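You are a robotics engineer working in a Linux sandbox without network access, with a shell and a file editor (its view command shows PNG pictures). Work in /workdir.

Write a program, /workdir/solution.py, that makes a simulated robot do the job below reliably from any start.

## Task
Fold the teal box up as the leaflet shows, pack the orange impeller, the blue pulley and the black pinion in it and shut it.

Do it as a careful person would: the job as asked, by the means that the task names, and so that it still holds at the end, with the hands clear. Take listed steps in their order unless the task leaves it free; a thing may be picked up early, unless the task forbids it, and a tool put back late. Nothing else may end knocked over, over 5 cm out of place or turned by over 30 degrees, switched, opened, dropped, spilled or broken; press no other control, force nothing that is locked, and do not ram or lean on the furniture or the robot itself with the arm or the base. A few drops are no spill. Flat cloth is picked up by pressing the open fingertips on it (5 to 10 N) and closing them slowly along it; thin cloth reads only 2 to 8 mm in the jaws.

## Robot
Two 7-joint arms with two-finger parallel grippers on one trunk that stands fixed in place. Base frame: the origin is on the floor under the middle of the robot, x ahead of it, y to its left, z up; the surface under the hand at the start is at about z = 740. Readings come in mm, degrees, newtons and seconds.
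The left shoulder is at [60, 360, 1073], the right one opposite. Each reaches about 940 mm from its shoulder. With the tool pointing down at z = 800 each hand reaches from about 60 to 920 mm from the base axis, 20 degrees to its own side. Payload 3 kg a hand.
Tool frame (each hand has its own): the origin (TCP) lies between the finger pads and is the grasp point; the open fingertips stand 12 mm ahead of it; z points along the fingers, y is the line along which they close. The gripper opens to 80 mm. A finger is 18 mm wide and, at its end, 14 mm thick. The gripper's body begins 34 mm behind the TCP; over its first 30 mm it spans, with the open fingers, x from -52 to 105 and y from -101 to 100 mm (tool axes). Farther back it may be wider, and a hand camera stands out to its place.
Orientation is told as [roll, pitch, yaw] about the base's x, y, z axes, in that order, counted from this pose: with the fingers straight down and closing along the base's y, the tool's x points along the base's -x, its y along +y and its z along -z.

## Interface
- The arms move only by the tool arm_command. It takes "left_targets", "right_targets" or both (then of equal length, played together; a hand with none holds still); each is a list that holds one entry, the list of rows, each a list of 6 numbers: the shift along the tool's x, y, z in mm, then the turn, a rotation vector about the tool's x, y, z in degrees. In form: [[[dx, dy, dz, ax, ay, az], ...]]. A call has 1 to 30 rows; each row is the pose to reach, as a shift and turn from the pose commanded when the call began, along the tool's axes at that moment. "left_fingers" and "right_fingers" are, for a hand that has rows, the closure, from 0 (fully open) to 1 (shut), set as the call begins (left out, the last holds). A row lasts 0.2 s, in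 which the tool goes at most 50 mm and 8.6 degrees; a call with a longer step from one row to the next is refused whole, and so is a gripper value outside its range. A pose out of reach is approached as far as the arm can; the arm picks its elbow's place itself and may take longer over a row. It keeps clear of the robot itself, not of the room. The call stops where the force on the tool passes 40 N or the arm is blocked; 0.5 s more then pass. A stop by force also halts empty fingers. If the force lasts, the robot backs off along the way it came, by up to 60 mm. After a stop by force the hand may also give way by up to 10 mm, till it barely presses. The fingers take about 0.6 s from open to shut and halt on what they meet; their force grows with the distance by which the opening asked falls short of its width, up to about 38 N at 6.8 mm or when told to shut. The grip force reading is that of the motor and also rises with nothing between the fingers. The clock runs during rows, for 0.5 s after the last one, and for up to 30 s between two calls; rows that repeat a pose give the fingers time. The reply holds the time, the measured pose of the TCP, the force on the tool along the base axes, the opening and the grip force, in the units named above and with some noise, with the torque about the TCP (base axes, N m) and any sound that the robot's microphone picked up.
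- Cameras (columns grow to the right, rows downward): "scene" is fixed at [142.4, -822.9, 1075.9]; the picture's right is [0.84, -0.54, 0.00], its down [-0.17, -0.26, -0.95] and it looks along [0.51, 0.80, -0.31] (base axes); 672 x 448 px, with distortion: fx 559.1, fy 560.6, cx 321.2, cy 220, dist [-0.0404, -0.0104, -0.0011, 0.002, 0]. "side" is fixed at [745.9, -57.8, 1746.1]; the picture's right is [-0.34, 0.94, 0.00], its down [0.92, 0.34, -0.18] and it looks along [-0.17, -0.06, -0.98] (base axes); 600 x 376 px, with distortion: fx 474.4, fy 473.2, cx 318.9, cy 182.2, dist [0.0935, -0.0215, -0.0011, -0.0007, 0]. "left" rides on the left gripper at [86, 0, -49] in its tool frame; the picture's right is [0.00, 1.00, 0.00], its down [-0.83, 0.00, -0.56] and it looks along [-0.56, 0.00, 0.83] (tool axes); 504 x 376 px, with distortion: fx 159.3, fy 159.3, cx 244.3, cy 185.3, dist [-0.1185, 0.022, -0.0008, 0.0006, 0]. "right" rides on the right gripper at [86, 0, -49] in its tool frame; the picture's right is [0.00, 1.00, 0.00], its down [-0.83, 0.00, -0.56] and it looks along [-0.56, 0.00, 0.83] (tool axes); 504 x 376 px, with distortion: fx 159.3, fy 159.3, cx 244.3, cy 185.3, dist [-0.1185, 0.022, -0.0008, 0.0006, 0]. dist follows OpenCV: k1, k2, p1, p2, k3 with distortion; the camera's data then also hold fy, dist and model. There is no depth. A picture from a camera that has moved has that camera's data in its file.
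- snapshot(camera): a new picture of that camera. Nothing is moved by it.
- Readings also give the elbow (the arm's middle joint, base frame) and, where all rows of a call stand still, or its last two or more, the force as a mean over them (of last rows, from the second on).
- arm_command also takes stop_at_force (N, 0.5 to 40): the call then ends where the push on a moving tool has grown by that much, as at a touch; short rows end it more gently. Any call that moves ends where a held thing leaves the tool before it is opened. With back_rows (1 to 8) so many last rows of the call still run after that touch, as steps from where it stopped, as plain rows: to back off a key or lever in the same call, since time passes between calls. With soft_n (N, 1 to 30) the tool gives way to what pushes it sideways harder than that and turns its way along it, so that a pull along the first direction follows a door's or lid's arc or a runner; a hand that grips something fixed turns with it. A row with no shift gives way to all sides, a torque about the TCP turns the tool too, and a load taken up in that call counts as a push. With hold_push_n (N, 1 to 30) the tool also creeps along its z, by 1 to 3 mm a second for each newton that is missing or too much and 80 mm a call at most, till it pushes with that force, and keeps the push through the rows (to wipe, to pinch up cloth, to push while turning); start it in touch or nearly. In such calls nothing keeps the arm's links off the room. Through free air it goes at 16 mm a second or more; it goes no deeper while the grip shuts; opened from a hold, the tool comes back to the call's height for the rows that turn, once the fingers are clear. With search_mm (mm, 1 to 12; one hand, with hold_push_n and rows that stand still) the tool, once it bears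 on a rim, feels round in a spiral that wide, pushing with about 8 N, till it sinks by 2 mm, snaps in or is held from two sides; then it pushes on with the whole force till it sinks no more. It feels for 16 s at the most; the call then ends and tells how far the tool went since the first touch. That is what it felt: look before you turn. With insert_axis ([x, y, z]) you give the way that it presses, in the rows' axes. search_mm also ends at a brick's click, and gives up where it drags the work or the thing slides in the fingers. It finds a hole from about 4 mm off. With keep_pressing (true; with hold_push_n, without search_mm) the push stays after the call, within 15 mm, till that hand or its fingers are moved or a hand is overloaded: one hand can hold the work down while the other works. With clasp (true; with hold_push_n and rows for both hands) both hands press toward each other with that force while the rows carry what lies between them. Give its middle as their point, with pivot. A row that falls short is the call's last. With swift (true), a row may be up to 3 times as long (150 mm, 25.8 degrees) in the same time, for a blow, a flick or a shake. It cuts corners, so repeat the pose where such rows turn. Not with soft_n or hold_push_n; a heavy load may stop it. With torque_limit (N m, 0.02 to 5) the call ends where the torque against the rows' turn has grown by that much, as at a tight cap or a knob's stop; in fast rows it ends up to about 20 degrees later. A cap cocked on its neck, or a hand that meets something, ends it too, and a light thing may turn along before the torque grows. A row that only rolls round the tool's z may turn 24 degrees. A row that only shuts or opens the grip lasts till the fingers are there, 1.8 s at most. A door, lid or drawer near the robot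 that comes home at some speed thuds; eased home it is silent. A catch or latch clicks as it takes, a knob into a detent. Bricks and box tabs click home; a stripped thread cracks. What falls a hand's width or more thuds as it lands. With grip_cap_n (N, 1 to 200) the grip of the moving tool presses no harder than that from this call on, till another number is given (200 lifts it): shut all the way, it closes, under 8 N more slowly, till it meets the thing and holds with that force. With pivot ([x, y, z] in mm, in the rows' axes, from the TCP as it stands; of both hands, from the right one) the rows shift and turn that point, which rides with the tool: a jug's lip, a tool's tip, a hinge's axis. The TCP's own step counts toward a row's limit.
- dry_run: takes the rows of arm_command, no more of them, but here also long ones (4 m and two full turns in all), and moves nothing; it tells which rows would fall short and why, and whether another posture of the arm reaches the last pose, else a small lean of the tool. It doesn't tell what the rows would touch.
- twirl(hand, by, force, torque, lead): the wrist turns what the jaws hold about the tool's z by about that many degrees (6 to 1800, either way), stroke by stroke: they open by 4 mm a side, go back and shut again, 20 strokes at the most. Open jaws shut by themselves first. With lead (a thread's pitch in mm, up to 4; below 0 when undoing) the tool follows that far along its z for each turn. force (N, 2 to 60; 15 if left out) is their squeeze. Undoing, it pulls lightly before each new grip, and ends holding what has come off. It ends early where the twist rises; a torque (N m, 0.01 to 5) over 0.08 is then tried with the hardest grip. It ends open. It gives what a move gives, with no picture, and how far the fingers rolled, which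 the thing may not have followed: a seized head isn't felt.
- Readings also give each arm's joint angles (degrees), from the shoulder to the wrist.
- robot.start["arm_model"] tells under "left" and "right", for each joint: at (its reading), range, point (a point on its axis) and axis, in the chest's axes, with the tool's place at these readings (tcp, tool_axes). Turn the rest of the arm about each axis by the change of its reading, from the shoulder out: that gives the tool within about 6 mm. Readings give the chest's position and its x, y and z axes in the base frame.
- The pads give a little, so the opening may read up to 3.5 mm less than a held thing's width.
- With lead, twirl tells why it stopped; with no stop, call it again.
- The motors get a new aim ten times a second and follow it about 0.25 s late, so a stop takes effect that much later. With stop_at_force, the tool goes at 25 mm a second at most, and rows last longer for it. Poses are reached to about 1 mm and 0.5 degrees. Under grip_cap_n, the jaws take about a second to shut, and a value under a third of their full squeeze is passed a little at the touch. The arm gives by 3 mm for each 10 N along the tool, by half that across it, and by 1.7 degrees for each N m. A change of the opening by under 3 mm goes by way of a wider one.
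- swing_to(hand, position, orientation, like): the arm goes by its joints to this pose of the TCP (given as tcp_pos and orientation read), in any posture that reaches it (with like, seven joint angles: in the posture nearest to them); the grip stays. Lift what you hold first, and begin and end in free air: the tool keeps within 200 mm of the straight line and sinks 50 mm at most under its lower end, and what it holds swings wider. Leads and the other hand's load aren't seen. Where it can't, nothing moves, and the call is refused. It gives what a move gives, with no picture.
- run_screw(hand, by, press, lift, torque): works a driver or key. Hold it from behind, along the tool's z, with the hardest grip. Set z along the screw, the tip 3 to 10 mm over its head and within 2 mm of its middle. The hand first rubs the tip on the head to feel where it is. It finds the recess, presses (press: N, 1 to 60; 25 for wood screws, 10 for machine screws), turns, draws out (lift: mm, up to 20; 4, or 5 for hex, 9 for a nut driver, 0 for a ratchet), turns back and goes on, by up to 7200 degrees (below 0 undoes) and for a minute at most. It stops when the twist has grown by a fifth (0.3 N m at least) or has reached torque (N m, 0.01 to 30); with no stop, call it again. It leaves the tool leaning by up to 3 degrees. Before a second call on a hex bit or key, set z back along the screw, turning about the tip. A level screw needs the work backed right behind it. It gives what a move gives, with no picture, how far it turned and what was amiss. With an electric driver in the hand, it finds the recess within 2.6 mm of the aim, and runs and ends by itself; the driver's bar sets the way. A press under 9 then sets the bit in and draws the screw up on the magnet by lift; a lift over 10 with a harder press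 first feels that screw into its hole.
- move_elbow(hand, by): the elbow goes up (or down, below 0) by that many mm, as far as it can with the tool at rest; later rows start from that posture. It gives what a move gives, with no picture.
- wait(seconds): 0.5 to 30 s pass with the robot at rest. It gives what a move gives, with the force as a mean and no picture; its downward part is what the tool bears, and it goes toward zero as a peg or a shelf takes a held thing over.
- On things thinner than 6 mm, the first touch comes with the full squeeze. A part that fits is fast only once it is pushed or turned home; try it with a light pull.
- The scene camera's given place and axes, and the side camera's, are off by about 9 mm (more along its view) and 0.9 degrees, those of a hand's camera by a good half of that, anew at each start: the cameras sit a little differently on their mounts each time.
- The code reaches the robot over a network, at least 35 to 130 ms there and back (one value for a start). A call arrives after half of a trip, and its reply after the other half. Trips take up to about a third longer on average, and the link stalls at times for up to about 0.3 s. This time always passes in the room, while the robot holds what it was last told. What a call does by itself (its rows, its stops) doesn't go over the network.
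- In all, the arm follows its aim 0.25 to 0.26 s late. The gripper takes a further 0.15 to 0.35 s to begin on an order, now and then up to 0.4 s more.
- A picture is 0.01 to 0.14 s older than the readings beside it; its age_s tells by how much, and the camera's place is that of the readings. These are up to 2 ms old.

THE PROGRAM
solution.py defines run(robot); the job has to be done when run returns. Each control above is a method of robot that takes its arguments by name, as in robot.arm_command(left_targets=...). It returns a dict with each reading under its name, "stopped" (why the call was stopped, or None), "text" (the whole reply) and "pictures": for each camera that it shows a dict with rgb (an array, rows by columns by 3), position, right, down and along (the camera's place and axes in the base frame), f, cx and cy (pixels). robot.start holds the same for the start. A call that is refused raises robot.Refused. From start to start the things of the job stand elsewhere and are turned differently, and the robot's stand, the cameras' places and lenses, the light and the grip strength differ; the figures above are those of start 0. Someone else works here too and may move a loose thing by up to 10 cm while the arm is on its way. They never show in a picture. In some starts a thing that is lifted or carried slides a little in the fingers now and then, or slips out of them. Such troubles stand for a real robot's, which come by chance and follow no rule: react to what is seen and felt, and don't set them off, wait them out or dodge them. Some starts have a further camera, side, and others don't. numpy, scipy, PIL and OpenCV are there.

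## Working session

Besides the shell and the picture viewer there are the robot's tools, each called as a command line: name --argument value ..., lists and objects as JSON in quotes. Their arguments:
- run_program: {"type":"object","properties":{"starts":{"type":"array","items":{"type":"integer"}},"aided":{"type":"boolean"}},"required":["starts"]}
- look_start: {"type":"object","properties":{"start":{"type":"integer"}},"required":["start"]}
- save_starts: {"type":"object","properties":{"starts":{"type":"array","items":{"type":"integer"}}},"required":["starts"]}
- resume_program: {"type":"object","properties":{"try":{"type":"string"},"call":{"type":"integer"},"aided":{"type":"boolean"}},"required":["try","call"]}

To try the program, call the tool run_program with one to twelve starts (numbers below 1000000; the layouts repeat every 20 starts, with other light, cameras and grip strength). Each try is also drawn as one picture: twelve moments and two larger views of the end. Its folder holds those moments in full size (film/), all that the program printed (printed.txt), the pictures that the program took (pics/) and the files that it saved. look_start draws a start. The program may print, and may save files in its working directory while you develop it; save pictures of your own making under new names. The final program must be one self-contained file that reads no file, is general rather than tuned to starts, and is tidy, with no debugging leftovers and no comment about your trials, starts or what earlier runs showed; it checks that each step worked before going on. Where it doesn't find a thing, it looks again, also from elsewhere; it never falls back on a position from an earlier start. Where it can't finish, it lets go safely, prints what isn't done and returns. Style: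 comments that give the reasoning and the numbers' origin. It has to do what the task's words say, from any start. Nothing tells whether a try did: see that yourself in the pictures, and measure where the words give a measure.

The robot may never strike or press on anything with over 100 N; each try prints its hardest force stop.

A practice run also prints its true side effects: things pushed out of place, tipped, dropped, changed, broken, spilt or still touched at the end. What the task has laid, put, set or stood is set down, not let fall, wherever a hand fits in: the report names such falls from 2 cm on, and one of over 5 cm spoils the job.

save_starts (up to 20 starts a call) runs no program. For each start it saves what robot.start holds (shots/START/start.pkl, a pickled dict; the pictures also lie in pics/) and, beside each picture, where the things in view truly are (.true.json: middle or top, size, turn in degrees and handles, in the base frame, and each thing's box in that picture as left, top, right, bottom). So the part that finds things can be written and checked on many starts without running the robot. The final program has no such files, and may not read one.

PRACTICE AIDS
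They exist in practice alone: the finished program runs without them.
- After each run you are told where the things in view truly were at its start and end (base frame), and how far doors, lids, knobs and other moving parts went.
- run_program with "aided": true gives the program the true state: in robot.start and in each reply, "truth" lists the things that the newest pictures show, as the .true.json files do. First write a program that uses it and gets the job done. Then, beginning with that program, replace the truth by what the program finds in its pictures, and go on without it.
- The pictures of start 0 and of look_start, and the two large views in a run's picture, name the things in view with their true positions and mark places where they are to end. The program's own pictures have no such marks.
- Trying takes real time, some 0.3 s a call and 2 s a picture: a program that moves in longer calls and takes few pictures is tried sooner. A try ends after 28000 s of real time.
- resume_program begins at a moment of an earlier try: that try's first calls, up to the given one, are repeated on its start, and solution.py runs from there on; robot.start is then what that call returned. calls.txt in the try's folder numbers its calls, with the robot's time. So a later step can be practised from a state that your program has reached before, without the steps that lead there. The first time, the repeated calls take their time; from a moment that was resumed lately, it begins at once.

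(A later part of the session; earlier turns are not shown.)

```bash
cd /workdir; ls; ls dev runs | head -120
```

```text
dev
pics
runs
shots
solution.py
start0
dev:
D.pkl
cl.py
cl2.py
cl3.py
e1.py
e2.py
e3.py
e4.py
e5.py
e_wings.py
kin.py
lay.py
lib.py
lib2.py
log.sh
mk.sh
mont.py
rect0.py
rect1.py
tail.py
tr.py
v

runs:
002_start2
003_start2
004_start2
005_start2
006_start2
007_start2
008_start2
009_start2
010_start2
011_start2
012_start2
013_start2
014_start2
015_start2
016_start2
017_start2
018_start2
019_start2
020_start2
021_start2
022_start2
023_start2
024_start2
025_start2
026_start2
027_start2
028_start2
029_start2
030_start2
031_start2
032_start2
033_start2
034_start2
035_start2
036_start2
037_start2
038_start2
039_start2
040_start2
041_start2
042_start2
043_start2
044_start2
045_start2
046_start2
```

```bash
cd /workdir; cat dev/lib.py; cat dev/lib2.py
```

```text
import numpy as np, cv2, time, pickle
from scipy.spatial.transform import Rotation as Rot, Slerp
DOWN = np.diag([-1., 1., -1.])
def rot(axis, deg):
    a = np.array({'x':[1,0,0],'y':[0,1,0],'z':[0,0,1]}[axis] if isinstance(axis,str) else axis, float)
    return Rot.from_rotvec(a/np.linalg.norm(a)*np.radians(deg)).as_matrix()
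def V(*a): return np.array(a, float)
class Abort(Exception): pass
class Rig:
    strict=True
    def __init__(s, robot):
        s.robot = robot; s.r = robot.start; s.cmd = {}; s.truth = {}; s.n=0
        for h in ('left','right'): s.cmd[h] = s.pose(h)
        s.note(robot.start)
    def note(s, r):
        if 'left_tcp_pos' in r: s.r = r
        s.n+=1
        for l in r.get('text','').split('\n'):
            if l and not l.startswith(('left_','right_','clock','chest','left joints','right joints','stopped in','scene','side','picture','taken')): print('   ::',s.n-1,l[:140])
        for t in r.get('truth') or []:
            if isinstance(t, dict): s.truth[t['name']] = dict(t, at=s.n)
    def pose(s, h):
        return (V(*s.r[h+'_tcp_pos']), Rot.from_euler('xyz', s.r[h+'_orientation'], degrees=True).as_matrix() @ DOWN)
    def force(s,h): return V(*s.r[h+'_wrist_force'])
    def path(s, start, poses, mm, deg):
        out = []; p0, R0 = start
        for p, R in poses:
            rv = Rot.from_matrix(R0.T @ R).as_rotvec()
            n = max(1, int(np.ceil(max(np.linalg.norm(p-p0)/mm, np.degrees(np.linalg.norm(rv))/deg))))
            out += [(p0+(p-p0)*k/n, R0 @ Rot.from_rotvec(rv*k/n).as_matrix()) for k in range(1, n+1)]
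            p0, R0 = p, R
        return out
    def rows(s,h,P):
        p0,R0 = s.cmd[h]
        return [[[float(v) for v in np.r_[R0.T@(p-p0), np.degrees(Rot.from_matrix(R0.T@R).as_rotvec())]] for p,R in P]]
    def go(s, left=None, right=None, mm=40, deg=8, lf=None, rf=None, **kw):
        P = {}
        for h, q, f in (('left', left, lf), ('right', right, rf)):
            if q is None and f is not None: q = [s.cmd[h]]*4
            if q is not None: P[h] = s.path(s.cmd[h], [q] if isinstance(q, tuple) else q, mm, deg)
        n = max(map(len, P.values()))
        for h in P: P[h] += [P[h][-1]]*(n-len(P[h]))
        for i in range(0, n, 30):
            a = {h+'_targets': s.rows(h,P[h][i:i+30]) for h in P}
            if lf is not None: a['left_fingers'] = lf
            if rf is not None: a['right_fingers'] = rf
            r = s.robot.arm_command(**a, **kw); s.note(r)
            for h in P: s.cmd[h] = P[h][i:i+30][-1]
            if r['stopped'] or 'hold_push_n' in kw:
                for h in P: s.cmd[h] = s.pose(h)
            for l in r['text'].split('\n'):
                if 'reach' in l or 'short' in l:
                    print('   !!',l[:200],'call',s.n-1)
                    if s.strict: s.snap('scene'); raise Abort
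            if r['stopped'] and 'left the tool' in r['stopped']:
                k=i+int(r['stopped'].split('row ')[1].split()[0])-1; print('   (left tool)',k)
                return s.go(**{h:P[h][k:] for h in P},mm=mm,deg=deg,lf=lf,rf=rf,**kw)
            if r['stopped']:
                if 'as much as was asked' not in r['stopped']:
                    print('   STOP', r['stopped'][:130],'call',s.n-1)
                    if s.strict: s.snap('scene'); raise Abort
                break
        return r
    def snap(s, cam, name=None):
        r = s.robot.snapshot(camera=cam); s.note(r)
        p = r['pictures'][cam]
        if name: pickle.dump((p,s.truth,{k:v for k,v in s.r.items() if k!='pictures'}), open(name+'.pkl','wb'))
        return p
    def frame(s):
        b = s.truth['teal box']; s.O = V(b['centre'][0], b['centre'][1], 740); s.B = rot('z', b['yaw'])
    def W(s, p, R): return (s.O + s.B @ V(*p), s.B @ R)
    def show(s, tag="", hs=("right",)):
        t = f"{tag} t={s.r['clock']:.1f}"
        for h in hs:
            p,R = s.pose(h)
            t += f" | {h[0]} {np.round(s.B.T@(p-s.O),1)} F{np.round(s.B.T@s.force(h),1)} g{s.r[h+'_finger_gap']:.1f}"
        print(t)
    def angles(s,tag=''):
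        ab=lambda n:''.join(w[0] for w in n[9:].split())
        b=s.truth['teal box']
        print(tag,'box',b['centre'],b['yaw'],'tilt',b['tilt'],' '.join(f"{ab(n)}={t['now']:.0f}"+('' if t['at']==s.n else '?') for n,t in sorted(s.truth.items()) if 'now' in t and abs(t['now'])>1))
np.set_printoptions(suppress=True)
_log=None
def print(*a):
    global _log
    if _log is None: _log=open('log.txt','w')
    _log.write(' '.join(map(str,a))+'\n'); _log.flush()
X_,Y_,Z_=np.eye(3)
TIP=12.4
def upright(cam):
    cam=np.array(cam,float); return np.c_[cam,np.cross(-Z_,cam),-Z_]
def lean(R,toward,deg):
    return rot(np.cross(Z_,toward),deg)@R if deg else R
def by_edge(R,point,face,gap=0):
    d=R.T@face; return (V(*point)-R@(V(0,np.sign(d[1])*(gap/2+14),TIP) if abs(d[1])>.7 else V(np.sign(d[0])*8,0,TIP)),R)
def by_tips(R,point): return (V(*point)-R@V(0,0,TIP),R)
class Job(Rig):
    def locate(s,cam='scene'):
        s.snap(cam); b=s.truth['teal box']; n=b['at']
        M={'teal box':(0,0),'teal box back wall':(0,86.4),'teal box front wall':(0,-86.5),'teal box left side':(-81.5,0),'teal box right side':(81.5,0)}
        A=[];Q=[]
        for k,m in M.items():
            t=s.truth.get(k)
            if t and t['at']==n: A.append(m);Q.append(t.get('pivot',t['centre'])[:2])
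        A=np.array(A,float);Q=np.array(Q,float)
        a=A-A.mean(0);q=Q-Q.mean(0)
        yaw=np.degrees(np.arctan2((a[:,0]*q[:,1]-a[:,1]*q[:,0]).sum(),(a*q).sum())) if len(A)>2 else b['yaw']
        s.B=rot('z',yaw); s.O=V(*(Q.mean(0)-s.B[:2,:2]@A.mean(0)),740); s.angles(f'[{s.n} yaw {yaw:.1f}]')
    def loc(s,h):
        p,R=s.pose(h); return s.B.T@(p-s.O),s.B.T@R
    def cm(s,h):
        p,R=s.cmd[h]; return s.B.T@(p-s.O),s.B.T@R
    def mv(s,h,poses,gap=None,**kw):
        poses=[poses] if isinstance(poses,tuple) else poses
        f={} if gap is None else {h[0]+'f':float(1-gap/80)}
        return s.go(**{h:[s.W(*q) for q in poses]},**f,**kw)
    def axis(s,h,d): return [float(v) for v in s.cm(h)[1].T@d]
    def up(s,h,z,gap=None):
        p,R=s.cm(h); return s.mv(h,(V(p[0],p[1],max(z,p[2])),R),gap)
    def travel(s,h,pose,z=100,gap=None):
        p,R=s.cm(h); q,S=pose
        s.mv(h,[(V(p[0],p[1],max(z,p[2])),R),(V(q[0],q[1],max(z,q[2])),S),pose],gap)
    def press(s,h,R,x,y,gap=80,n=24):
        s.travel(h,by_tips(R,(x,y,12)),gap=gap)
        s.mv(h,by_tips(R,(x,y,-2)),stop_at_force=3,mm=3)
        s.mv(h,[s.cm(h)]*8,hold_push_n=n,keep_pressing=True,insert_axis=s.axis(h,-Z_))
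    def F(s,h): return np.round(s.B.T@s.force(h),1)
    def ang(s,n): return s.truth['teal box '+n]['now']
    def rim(s,hinge,out,L,th,m,pre=0):
        t=np.radians(th); r=L if th<=90 else L-m
        p=hinge+out*(r*np.cos(t)+1.5*np.sin(t)-pre)+Z_*(r*np.sin(t)-1.5*np.cos(t)-(m if th<=90 else 0))
        return p
    def peel(s,h,R0,hinge,out,L,top=52,push=13,z=70):
        ax=np.cross(out,Z_); R=rot(ax,2)@R0
        s.travel(h,by_edge(R,hinge+out*(L+6)+Z_*4,-out),gap=0,z=z)
        s.mv(h,by_edge(R,hinge+out*(L+6)-Z_*2.5,-out),stop_at_force=2,mm=2)
        k=dict(hold_push_n=push,insert_axis=s.axis(h,-out),keep_pressing=True)
        s.mv(h,[s.cm(h)]*9,**k); p,_=s.cm(h); print(' bite',np.round(p-by_edge(R,hinge+out*L-Z_*1.5,-out)[0],1),s.F(h))
        P=[(p+L*(out*(np.cos(t)-1)+Z_*np.sin(t)),R) for t in np.radians(np.r_[np.linspace(0,top,9)[1:]])]
        s.mv(h,P,**k)
        print(' peel',np.round(s.loc(h)[0]-P[-1][0],1),s.F(h)); s.angles()
        s.off(h,out*30); s.angles()
    def fold(s,h,R0,hinge,out,L,t0,t1,m=8,back=True):
        R=rot(np.cross(out,Z_),2)@R0
        m=min(m,s.rim(hinge,out,L,t0,0)[2]-1.5) if t0>0 else m
        pre=lambda t:np.interp(t,[40,90],[4.5,0])
        A=lambda t,p:by_edge(R,s.rim(hinge,out,L,t,m,p),-out)
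        s.mv(h,[A(t0,-12),A(t0,-1)])
        s.mv(h,[A(t0,pre(t0))]*2+[A(t,pre(t)) for t in np.arange(t0,t1,8)]+[A(t1,pre(t1))]*4,mm=8)
        print(' fold',np.round(s.loc(h)[0]-A(t1,0)[0],1),s.F(h)); s.angles()
        if back: s.mv(h,[A(t,0) for t in np.arange(t1,75,-10)]+[A(75,-10)])
    def off(s,h,d,gap=None):
        s.cmd[h]=s.pose(h); p,R=s.cm(h); s.mv(h,[(p+V(*d),R)]*3,gap); s.cmd[h]=s.pose(h)
    def dry(s,**hands):
        n=max(map(len,hands.values()))
        r=s.robot.dry_run(**{h+'_targets':s.rows(h,[s.W(*q) for q in P+P[-1:]*(n-len(P))]) for h,P in hands.items()})
        return r['text']
    def arm(s,h): return Arm(s.robot.start if 'arm_model' in s.robot.start else pickle.load(open('/workdir/shots/2/start.pkl','rb')),h)
    def elbows(s,t=''):
        print(t,'swivel',[round(s.arm(h).swivel(s.arm(h).fk(V(*s.r[h+'_joint angles']))[2])) for h in ('left','right')],[np.round(s.r[h+'_joint angles']) for h in ('left','right')])
    def swing(s,h,pose,sw=45):
        p,R=s.W(*pose); q=s.arm(h).ik((p,R),sw)
        r=s.robot.swing_to(hand=h,position=p.tolist(),orientation=Rot.from_matrix(R@DOWN.T).as_euler('xyz',degrees=True).tolist(),like=q.tolist()); s.note(r); s.cmd[h]=s.pose(h); print('swing',np.round(q),np.round(s.pose(h)[0]-p,1)); s.elbows()
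    def sideframe(s,sx,deg):
        T=rot(Y_,sx*(90-deg)); H=V(sx*81.5,0,1.5)
        return (lambda u,y,w: H+T@V(sx*u,y,w)),T
    def pinch(s,h,sx,y,deg=86,ln=15):
        sy=1 if h=='right' else -1; P,T=s.sideframe(sx,deg); R=T@lean(upright(sy*Y_),sy*Y_,ln)
        s.travel(h,(P(2,y,36),R),gap=44); s.mv(h,[(P(0,y,36),R)]*6,gap=0); s.show('pinch',[h])
    def letgo(s,h,gap=36):
        s.mv(h,[s.cm(h)]*4,gap=gap); s.off(h,(0,0,60))
    def ear(s,h,sx,deg,sq=True):
        sy=1 if h=='right' else -1; P,T=s.sideframe(sx,deg); R=T@lean(upright(sy*Y_),sy*Y_,17); G=34
        Q=lambda u,v:by_tips(R,P(u+7+G/2,sy*(83.2-v),23))
        name=('right ' if sx>0 else 'left ')+('back' if sy>0 else 'front')+' ear'
        s.travel(h,Q(34,-34),gap=G,z=85)
        s.mv(h,[Q(-5,-38),Q(-25,-30),Q(-33,-12),Q(-33,34),Q(-31.5,34)],mm=12); a=s.ang(name)
        sq and s.mv(h,[s.cm(h)]*6,gap=0); print(' ear',name,a,s.ang(name),s.r[h+'_finger_gap'],s.F(h))
        s.mv(h,[s.cm(h)]*(3*sq)+[Q(-33,-24)],gap=G,mm=15); s.up(h,85); s.angles()
    def front(s,h,hold):
        R=upright(X_); G=37; x=10; ax=np.cross(-Y_,Z_); Rt=rot(ax,0)@R
        E=lambda y,z:by_edge(R,(x,y,z),Y_,G)
        p,S=s.cm(hold); s.mv(hold,(p+Z_*18,S),mm=6)
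        s.travel(h,E(-203,2.0),gap=G,z=85)
        s.mv(h,[E(-203,2.0)]*6,hold_push_n=6,insert_axis=s.axis(h,Y_),keep_pressing=True); print(' bite',np.round(s.loc(h)[0]-E(-192.5,2)[0],1),s.F(h)); s.angles()
        s.mv(hold,[(p,S)]*8,mm=6); s.mv(hold,[(p,S)]*5,hold_push_n=14,insert_axis=s.axis(hold,-Z_),keep_pressing=True); print(' down',np.round(s.loc(h)[0]-E(-192.5,2)[0],1),s.F(h),s.F(hold)); s.angles()
        s.cmd[h]=s.pose(h)
        arc=[E(-86.5-101*np.cos(t),1.5+101*np.sin(t)-np.interp(t,[.1,1.2],[10,12])) for t in np.radians(np.arange(10,91,8))]
        s.mv(h,arc,mm=15); print(' up',s.F(h)); s.angles()
        over=[E(-86.5+40*np.sin(t),55+38*np.cos(t)) for t in np.radians(np.arange(15,91,15))]+[E(-42,55)]
        s.mv(h,over,mm=10); print(' over',s.F(h)); s.angles()
        s.mv(h,E(-42,20),mm=7); print(' dn',s.F(h)); s.angles()
        for gap,y in ((24,-78),(0,-83.2)):
            r=s.mv(h,[by_tips(R,(x,y,20))]*6,gap=gap); print(' sq',s.F(h),s.r[h+'_finger_gap'],[l for l in r['text'].split('\n') if 'sound' in l or 'click' in l]); s.angles()
        s.letgo(h,30)
    def shift(s,h,x,y,yaw=180):
        p,R=s.cmd[h]; B=rot('z',yaw); O=V(x,y,740)
        s.go(**{h:[(p+Z_,R),(O+B@s.B.T@(p-s.O)+Z_,B@s.B.T@R),(O+B@s.B.T@(p-s.O),B@s.B.T@R)]},mm=15,deg=2)
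```

```bash
cd /workdir; cat dev/kin.py; echo ------; cat dev/e4.py; echo ------; cat dev/e_wings.py; echo -----; cat dev/e5.py; echo ----; cat dev/tail.py; cat dev/mk.sh dev/log.sh
```

```text
class Arm:
    def __init__(s,start,h):
        m=start['arm_model'][h]; s.sign=1 if h=='left' else -1
        s.at=np.array(m['at']); s.range=np.array(m['range']); C=np.array(start['chest axes']).T; c=np.array(start['chest position'])
        s.pt=np.array(m['point'])@C.T+c; s.ax=np.array(m['axis'])@C.T; s.ax/=np.linalg.norm(s.ax,axis=1)[:,None]
        s.tcp=C@m['tcp']+c; s.R=C@np.array(m['tool_axes']).T
    def fk(s,q):
        R=np.eye(3); t=np.zeros(3); P=[];A=[]
        for a,p,d in zip(s.ax,s.pt,np.radians(q-s.at)):
            P.append(R@p+t); A.append(R@a)
            Q=cv2.Rodrigues(a*d)[0]; t=t+R@(p-Q@p); R=R@Q
        return R@s.tcp+t,R@s.R,np.array(P),np.array(A)
    def swivel(s,P):
        u=P[4]-P[0]; u/=np.linalg.norm(u); up=Z_-u*u[2]; up/=np.linalg.norm(up); e=P[3]-P[0]
        return np.degrees(np.arctan2(s.sign*np.cross(up,u)@e,up@e))
    def ik(s,pose,sw):
        d=pose[0]-s.pt[0]; az=np.degrees(np.arctan2(-s.sign*d[1],d[0])); x=pose[1][:,0]; hz=np.degrees(np.arctan2(-s.sign*-x[1],-x[0]))
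        q=np.array([az,35,0,120,0,25,(az-hz+225)%360-225])
        def err(q,sw):
            p,R,P,A=s.fk(q)
            return np.r_[(pose[0]-p)/5,np.degrees(cv2.Rodrigues(pose[1]@R.T)[0].ravel()),(sw-s.swivel(P))]
        q[0]-=sw; q[2]+=1.3*sw; q[4]-=1.3*sw
        for i in range(40):
            e=err(q,sw)
            if np.abs(e).max()<.1: return q
            J=np.array([(e-err(q+d*.01,sw))/.01 for d in np.eye(7)]).T
            d=np.linalg.solve(J.T@J+1e-3*np.eye(7),J.T@e); q=np.clip(q+d*min(1,20/np.abs(d).max()),*s.range.T)
        return None
    def balls(s,q):
        p,R,P,A=s.fk(q); w=P[4]; n=-s.sign*A[5]; f=A[4]*np.sign(A[4]@(w-P[3])); z=R[:,2]; fl=p-210*z
        seg=lambda a,b,r,k:[np.r_[a+(b-a)*t,r] for t in np.linspace(0,1,k)]
        root=seg(P[0]-Z_*300,P[0],70,5)+seg(P[0]-A[1]*70,P[0]+A[1]*70,62,3)
        upper=seg(P[0],P[2],60,5)+seg(P[3]-A[3]*55,P[3]+A[3]*55,60,3)+seg(w-f*380,w-f*200,58,4)
        wrist=seg(w-f*190+n*65,w+n*88,45,6)+seg(w+n*40,fl,52,4)+seg(fl-z*35,fl+z*70,48,3)
        return np.array(root),np.array(upper),np.array(wrist)
def gap(a,b): return (np.linalg.norm(a[:,None,:3]-b[None,:,:3],axis=2)-a[:,None,3]-b[None,:,3]).min()
------
def side(g,sx,over):
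    RR=upright(Y_); out=sx*X_; name='right side' if sx>0 else 'left side'
    g.press('left',lean(upright(X_),-X_,7),(15 if sx>0 else 25),-70); g.locate()
    g.peel('right',RR,V(sx*81.5,68,1.5),out,51.5); g.elbows()
    g.locate()
    if g.ang(name)<7: raise Abort
    g.fold('right',RR,V(sx*81.5,68,1.5),out,51.5,g.ang(name),over,m=9); g.locate()
    if g.ang(name)<60: raise Abort
    g.up('right',100); g.mv('right',(V(0,200,150),RR)); g.off('left',(0,0,70)); g.mv('left',(V(0,-250,150),upright(-Y_))); g.locate()
def sides(g):
    RR=upright(Y_)
    g.mv('right',(V(0,200,200),RR)); g.elbows()

    g.elbows()
    side(g,1,160); g.elbows()
    g.travel('right',(V(81.5,50,38),RR),gap=50); g.mv('right',[g.cm('right')]*6,gap=0); g.show('pinch'); 
    p,R=g.cmd['right']; B=rot('z',180); O=V(428,-150,741)
    g.go(right=[(p+Z_,R),(O+B@g.B.T@(p-g.O),B@g.B.T@R)],mm=15,deg=2); g.show('moved')
    g.mv('right',[g.cm('right')]*5,gap=50); g.up('right',100); g.locate(); g.mv('right',(V(0,200,150),RR))
    side(g,-1,160); g.elbows()
def ears(g):
    for hold,h,y in (('left','right',-55),('right','left',50)):
        g.pinch(hold,1,y); g.locate()
        g.ear(h,1,86); g.locate(); g.ear(h,-1,g.ang('left side')); g.locate()
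        if hold=='left': g.letgo(hold); g.mv(hold,(V(0,-220,130),upright(-Y_)))
def run(robot):
    g=Job(robot); g.locate()
    sides(g); print('EARS',g.n-1); ears(g); print('FRONT',g.n-1)
    g.front('left','right'); g.letgo('right'); g.locate()
------
def run(robot):
    g=Job(robot); g.locate()
    RL=upright(-Y_); RR=upright(Y_)
    g.mv('left',(V(0,-100,160),upright(X_))); g.swing('right',(V(-40,330,160),RR),25); g.swing('left',(V(0,0,160),RL))
    g.press('right',lean(RR,Y_,15),0,298); g.locate(); g.elbows()
    g.peel('left',RL,V(77.1,203,1.5),X_,44); g.locate(); g.elbows()
    g.fold('left',RL,V(77.1,203,1.5),X_,44,g.ang('right lid wing'),178,m=9); g.locate(); g.elbows()
    g.up('left',80); g.mv('left',(V(0,100,100),RL)); g.off('right',(0,0,70)); g.mv('right',(V(-60,360,100),RR))
    print('FAR',g.n-1)
    g.press('left',lean(RL,-Y_,10),0,175); g.locate(); g.elbows()
    g.peel('right',RR,V(-77.1,268,1.5),-X_,44); g.locate(); g.elbows()
    g.peel('right',upright(X_),V(0,300.5,1.5),Y_,42); g.locate(); g.elbows()
    g.up('right',100); g.mv('right',(V(-40,380,120),RR)); g.off('left',(0,0,20))
    print('FOLD',g.n-1)
    g.press('left',lean(RL,-Y_,10),0,172,gap=20,n=20); g.locate(); g.elbows()
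    g.travel('right',(V(-160,264,30),lean(RR,Y_,10)),z=75)
    g.fold('right',lean(RR,Y_,10),V(-77.1,264,1.5),-X_,44,g.ang('left lid wing'),178,m=9); g.locate(); g.elbows()
    g.travel('right',(V(0,385,30),lean(RR,Y_,10)),z=75)
    g.fold('right',lean(RR,Y_,10),V(0,300.5,1.5),Y_,42,g.ang('lid flap'),178,m=9); g.locate(); g.elbows()
    g.up('right',100); g.mv('right',(V(-40,380,120),RR)); g.off('left',(0,0,80)); g.mv('left',(V(0,0,160),RL)); g.locate()
-----
RL=upright(-Y_); RR=upright(Y_)
def lidpt(b,g,r,x=0):
    b=np.radians(b); f=b+np.radians(g)
    return V(x,86.4+51.2*np.cos(b)+r*np.cos(f)+1.5*np.sin(f),1.5+51.2*np.sin(b)+r*np.sin(f)-1.5*np.cos(f))
def pushpose(b,g,r,lam):
    R=lean(RR,Y_,lam); f=b+g
    p=lidpt(b,g,r) if f>=90-lam else lidpt(b,g,163)+R[:,2]*(163-r)
    return (p-R@V(-np.interp(f+lam,[90,150],[8,5]),0,TIP),R)
def run(robot):
    g=Job(robot); g.locate()
    g.travel('left',(V(0,-83.2,36),upright(X_)),gap=40); g.mv('left',[g.cm('left')]*6,gap=0); g.locate()
    R=lean(RR,Y_,15); p=V(-76,255,33); g.travel('right',(p,R),gap=30); g.mv('right',[(p,R)]*6,gap=0); g.show('wing')
    B=V(0,86.4,1.5); T=lambda t:(B+rot(X_,t)@(p-B),rot(X_,t)@R)
    for t in (15,30,45):
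        g.mv('right',[T(t-10),T(t-5),T(t),T(t),T(t)],mm=20); g.show(t); g.angles()
    g.mv('right',[T(t) for t in (40,35,30,25,22)],mm=20); g.show('back'); g.mv('right',[T(22)]*4,gap=30); g.angles()
    q,S=T(22); g.mv('right',[(q-S[:,2]*50,S),(V(0,350,170),lean(RR,Y_,25))]); g.locate()
    b,l=g.ang('back wall'),g.ang('lid')
    q,S=pushpose(b,l,145,25); g.mv('right',[(q+Y_*35,S),(q+Y_*4,S)],gap=0)
    for t in np.linspace(b+10,90,5):
        g.mv('right',[pushpose(t-7,l,143,25),pushpose(t,l,143,25),pushpose(t,l,143,25)],mm=25); g.show(t); g.angles()
    print('UP',g.n-1)
    g.mv('right',[pushpose(90,t,143,25) for t in (15,25,25)],mm=25); g.show(25); g.angles()
    g.mv('right',[pushpose(t,l,143,25) for t in (90,75,60,45,35)],mm=25); g.locate()
    g.letgo('left'); R=lean(RL,-Y_,40)
    g.travel('left',by_tips(R,(0,-80,68)),gap=0,z=90); g.mv('left',by_tips(R,(0,-80,48)),stop_at_force=3,mm=3); g.mv('left',[g.cm('left')]*6,hold_push_n=15,keep_pressing=True,insert_axis=g.axis('left',-Z_)); g.show('hold',['left']); g.locate()
    print('SHUT',g.n-1)
    g.mv('right',[pushpose(t,l,143,25) for t in (45,60,75,90)]+[pushpose(90,t,143,25) for t in (15,25,35,45)],mm=25); g.show(45); g.angles()
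    for t,r in ((55,132),(62,120),(68,108)):
        g.mv('right',[pushpose(90,t,r,20)]*2,mm=15); g.show(t); g.angles()
    g.off('left',(0,-5,8)); g.mv('left',[by_tips(R,(0,-105,60)),by_tips(R,(0,-96,45))]); g.angles()
    for t,r in ((72,102),(76,96),(80,92),(85,92),(90,92),(92,92)):
        g.mv('right',[pushpose(90,t,r,15)]*3,mm=10); g.show(t); g.angles()
    g.up('right',150); g.locate(); g.mv('left',(V(0,-200,150),RL)); g.locate()
----
_run=run
def run(robot):
    try: _run(robot)
    except Abort: print('ABORT')
#!/bin/bash
cat /workdir/dev/lib.py /workdir/dev/lib2.py /workdir/dev/kin.py "$@" /workdir/dev/tail.py > /workdir/solution.py
#!/bin/bash
d=$(ls -d /workdir/runs/* | tail -1); cat $d/log.txt | sed 's/array//g; s/\.,/,/g; s/  */ /g; s/\.0\b//g; s/fw=90?* //; s/[lr][bf]e=\(9[0-4]\|89\)?* //g; s/ tilt 0//; s/iw=99?* //; s/wt=80?*//; s/[lr]s=89?* //g; s/\(swivel [^]]*]\).*/\1/' | cut -c1-300; tail -5 $d/printed.txt 2>/dev/null| cut -c1-300
```

```bash
cd /workdir; bash dev/log.sh; ls runs/046_start2 runs/046_start2/film runs/046_start2/pics; tail -25 runs/046_start2/calls.txt | cut -c1-160
```

```text
[2 yaw 178.3] box [464, -41, 742] 178 llw=93 lf=93 
[5 yaw 178.3] box [464, -40, 742] 178 iw=100 llw=93 lf=93 
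wing t=332.1 | r [-76.6 255.8 33.7] F[0.4 0.4 0.3] g2.8
15 t=333.7 | r [-75.7 241.9 75.7] F[-1. 2.1 -0.1] g2.7
 box [464, -40, 743] 178 tilt 1 iw=100 llw=90 l=4 lf=93 rlw=92 
30 t=335.3 | r [-75.8 218.6 113. ] F[0.4 4.6 0.5] g2.7
 box [464, -40, 744] 178 tilt 1 iw=100 llw=90 l=8 lf=93 rlw=92 
45 t=336.9 | r [-75.8 186. 143.2] F[-1.4 3. -0.7] g2.7
 box [464, -40, 743] 178 tilt 1 iw=100 llw=90 l=7 lf=93 rlw=92? 
back t=338.5 | r [-76.7 231.5 95.4] F[ 0.1 0.2 -0.6] g2.6
 box [464, -41, 742] 178 iw=100 llw=90 l=-2 lf=93 rlw=92 
[14 yaw 178.3] box [464, -41, 742] 178 bw=8 iw=100 llw=90? l=-2? lf=93 rlw=92? 
18 t=346.1 | r [ 0.4 296.9 51.2] F[ 1.1 1.2 -0.3] g0.1
 box [464, -40, 742] 178 bw=8? iw=100 llw=90 l=1 lf=93 rlw=92 
36 t=347.7 | r [ -0.4 268.4 111.1] F[1.2 3. 0.4] g0.1
 box [464, -40, 742] 178 bw=8? iw=100 llw=90 l=9 lf=93 rlw=92 
54 t=349.3 | r [ -0. 222.6 160.3] F[-0.6 2. 1.6] g0.1
 box [464, -40, 742] 178 bw=8? iw=100 llw=90 l=15 lf=93 rlw=92 
72 t=350.7 | r [ 0.5 164.2 192.3] F[ 0.5 1.1 -0.6] g0.1
 box [464, -40, 742] 178 bw=8? iw=100 llw=90 l=14 lf=93 rlw=92 
90 t=352.1 | r [ 0.4 104.7 204.4] F[-0. 0.3 0. ] g0.1
 box [464, -40, 742] 178 bw=8? iw=100 llw=90 l=13 lf=93 rlw=92 
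UP 19
25 t=353.8 | r [ -0.3 38. 192.4] F[-1.3 1. -0.3] g0.1
 box [464, -40, 742] 178 bw=8? iw=100 llw=90 l=24 lf=93 rlw=92 
[23 yaw 178.3] box [464, -41, 742] 178 bw=8? iw=100 llw=90 l=7 lf=93 rlw=92 
hold t=367.9 | l [ -0.5 -87.3 68.6] F[ 1.6 -0.4 16.2] g0.1
[29 yaw 178.3] box [464, -41, 741] 178 bw=8? llw=90 l=7 lf=93 rlw=92 
SHUT 28
45 t=372.2 | r [ 0. -3.7 164.3] F[0.5 0.9 0.3] g0.1
 box [464, -41, 742] 178 bw=91 llw=90 l=45 lf=93 rlw=92 
55 t=373.4 | r [ -0.5 -11.8 139.8] F[0.7 0.7 0.8] g0.1
 box [464, -41, 742] 178 bw=91 llw=90 l=55 lf=93 rlw=92 
62 t=374.7 | r [ 0.5 -9.7 120.5] F[-0.4 -0.8 1.3] g0.1
 box [464, -41, 741] 178 bw=91 llw=90 l=61 lf=93 rlw=92 
68 t=375.9 | r [ -0.5 -3.8 105.1] F[-0.8 0.4 0.8] g0.1
 box [464, -41, 741] 178 bw=91 llw=90 l=67 lf=93 rlw=92 
 box [464, -40, 741] 178 bw=91 llw=90 l=67 lf=93 rlw=92 
72 t=379.4 | r [-0.7 -1.6 97.3] F[ 0.4 -0.2 0.9] g0.1
 box [464, -41, 741] 178 bw=91 llw=90 l=71 lf=93 rlw=92 
76 t=380.6 | r [-1.1 1.6 90.9] F[2.2 0.4 7.4] g0.1
 box [464, -42, 741] 178 bw=90 llw=90 l=75 lf=92 rlw=92 
80 t=381.9 | r [-1.1 4.4 90.2] F[ 5.4 1.8 25.1] g0.1
 box [464, -42, 741] 178 bw=86 llw=90 l=78 lf=88 rlw=92 
 :: 38 stops so far: 1, the hardest at 46 N
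 STOP stopped in row 2 (right hand): the force on the tool passed its limit at 46 N (the readings are from after the stop); the commande call 38
ABORT
runs/046_start2:
calls.txt
film
film.png
log.txt
pics
printed.txt
solution.py

runs/046_start2/film:
00_209s.png
01_221s.png
02_247s.png
03_261s.png
04_277s.png
05_312s.png
06_320s.png
07_327s.png
08_343s.png
09_357s.png
10_383s.png
11_383s.png

runs/046_start2/pics:
226_scene.json
226_scene.png
227_scene.json
227_scene.png
230_scene.json
230_scene.png
239_scene.json
239_scene.png
248_scene.json
248_scene.png
254_scene.json
254_scene.png
265_scene.json
265_scene.png
196 346.1 s arm_command
197 347.7 s arm_command
198 349.3 s arm_command
199 350.7 s arm_command
200 352.1 s arm_command
201 353.8 s arm_command
202 357.2 s arm_command
203 357.3 s snapshot
204 359.1 s arm_command
205 360.5 s arm_command
206 364.5 s arm_command
207 366.1 s arm_command
208 367.9 s arm_command
209 368.0 s snapshot
210 372.2 s arm_command
211 373.4 s arm_command
212 374.7 s arm_command
213 375.9 s arm_command
214 377.1 s arm_command
215 378.2 s arm_command
216 379.4 s arm_command
217 380.6 s arm_command
218 381.9 s arm_command
219 382.8 s arm_command
220 382.9 s snapshot
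```

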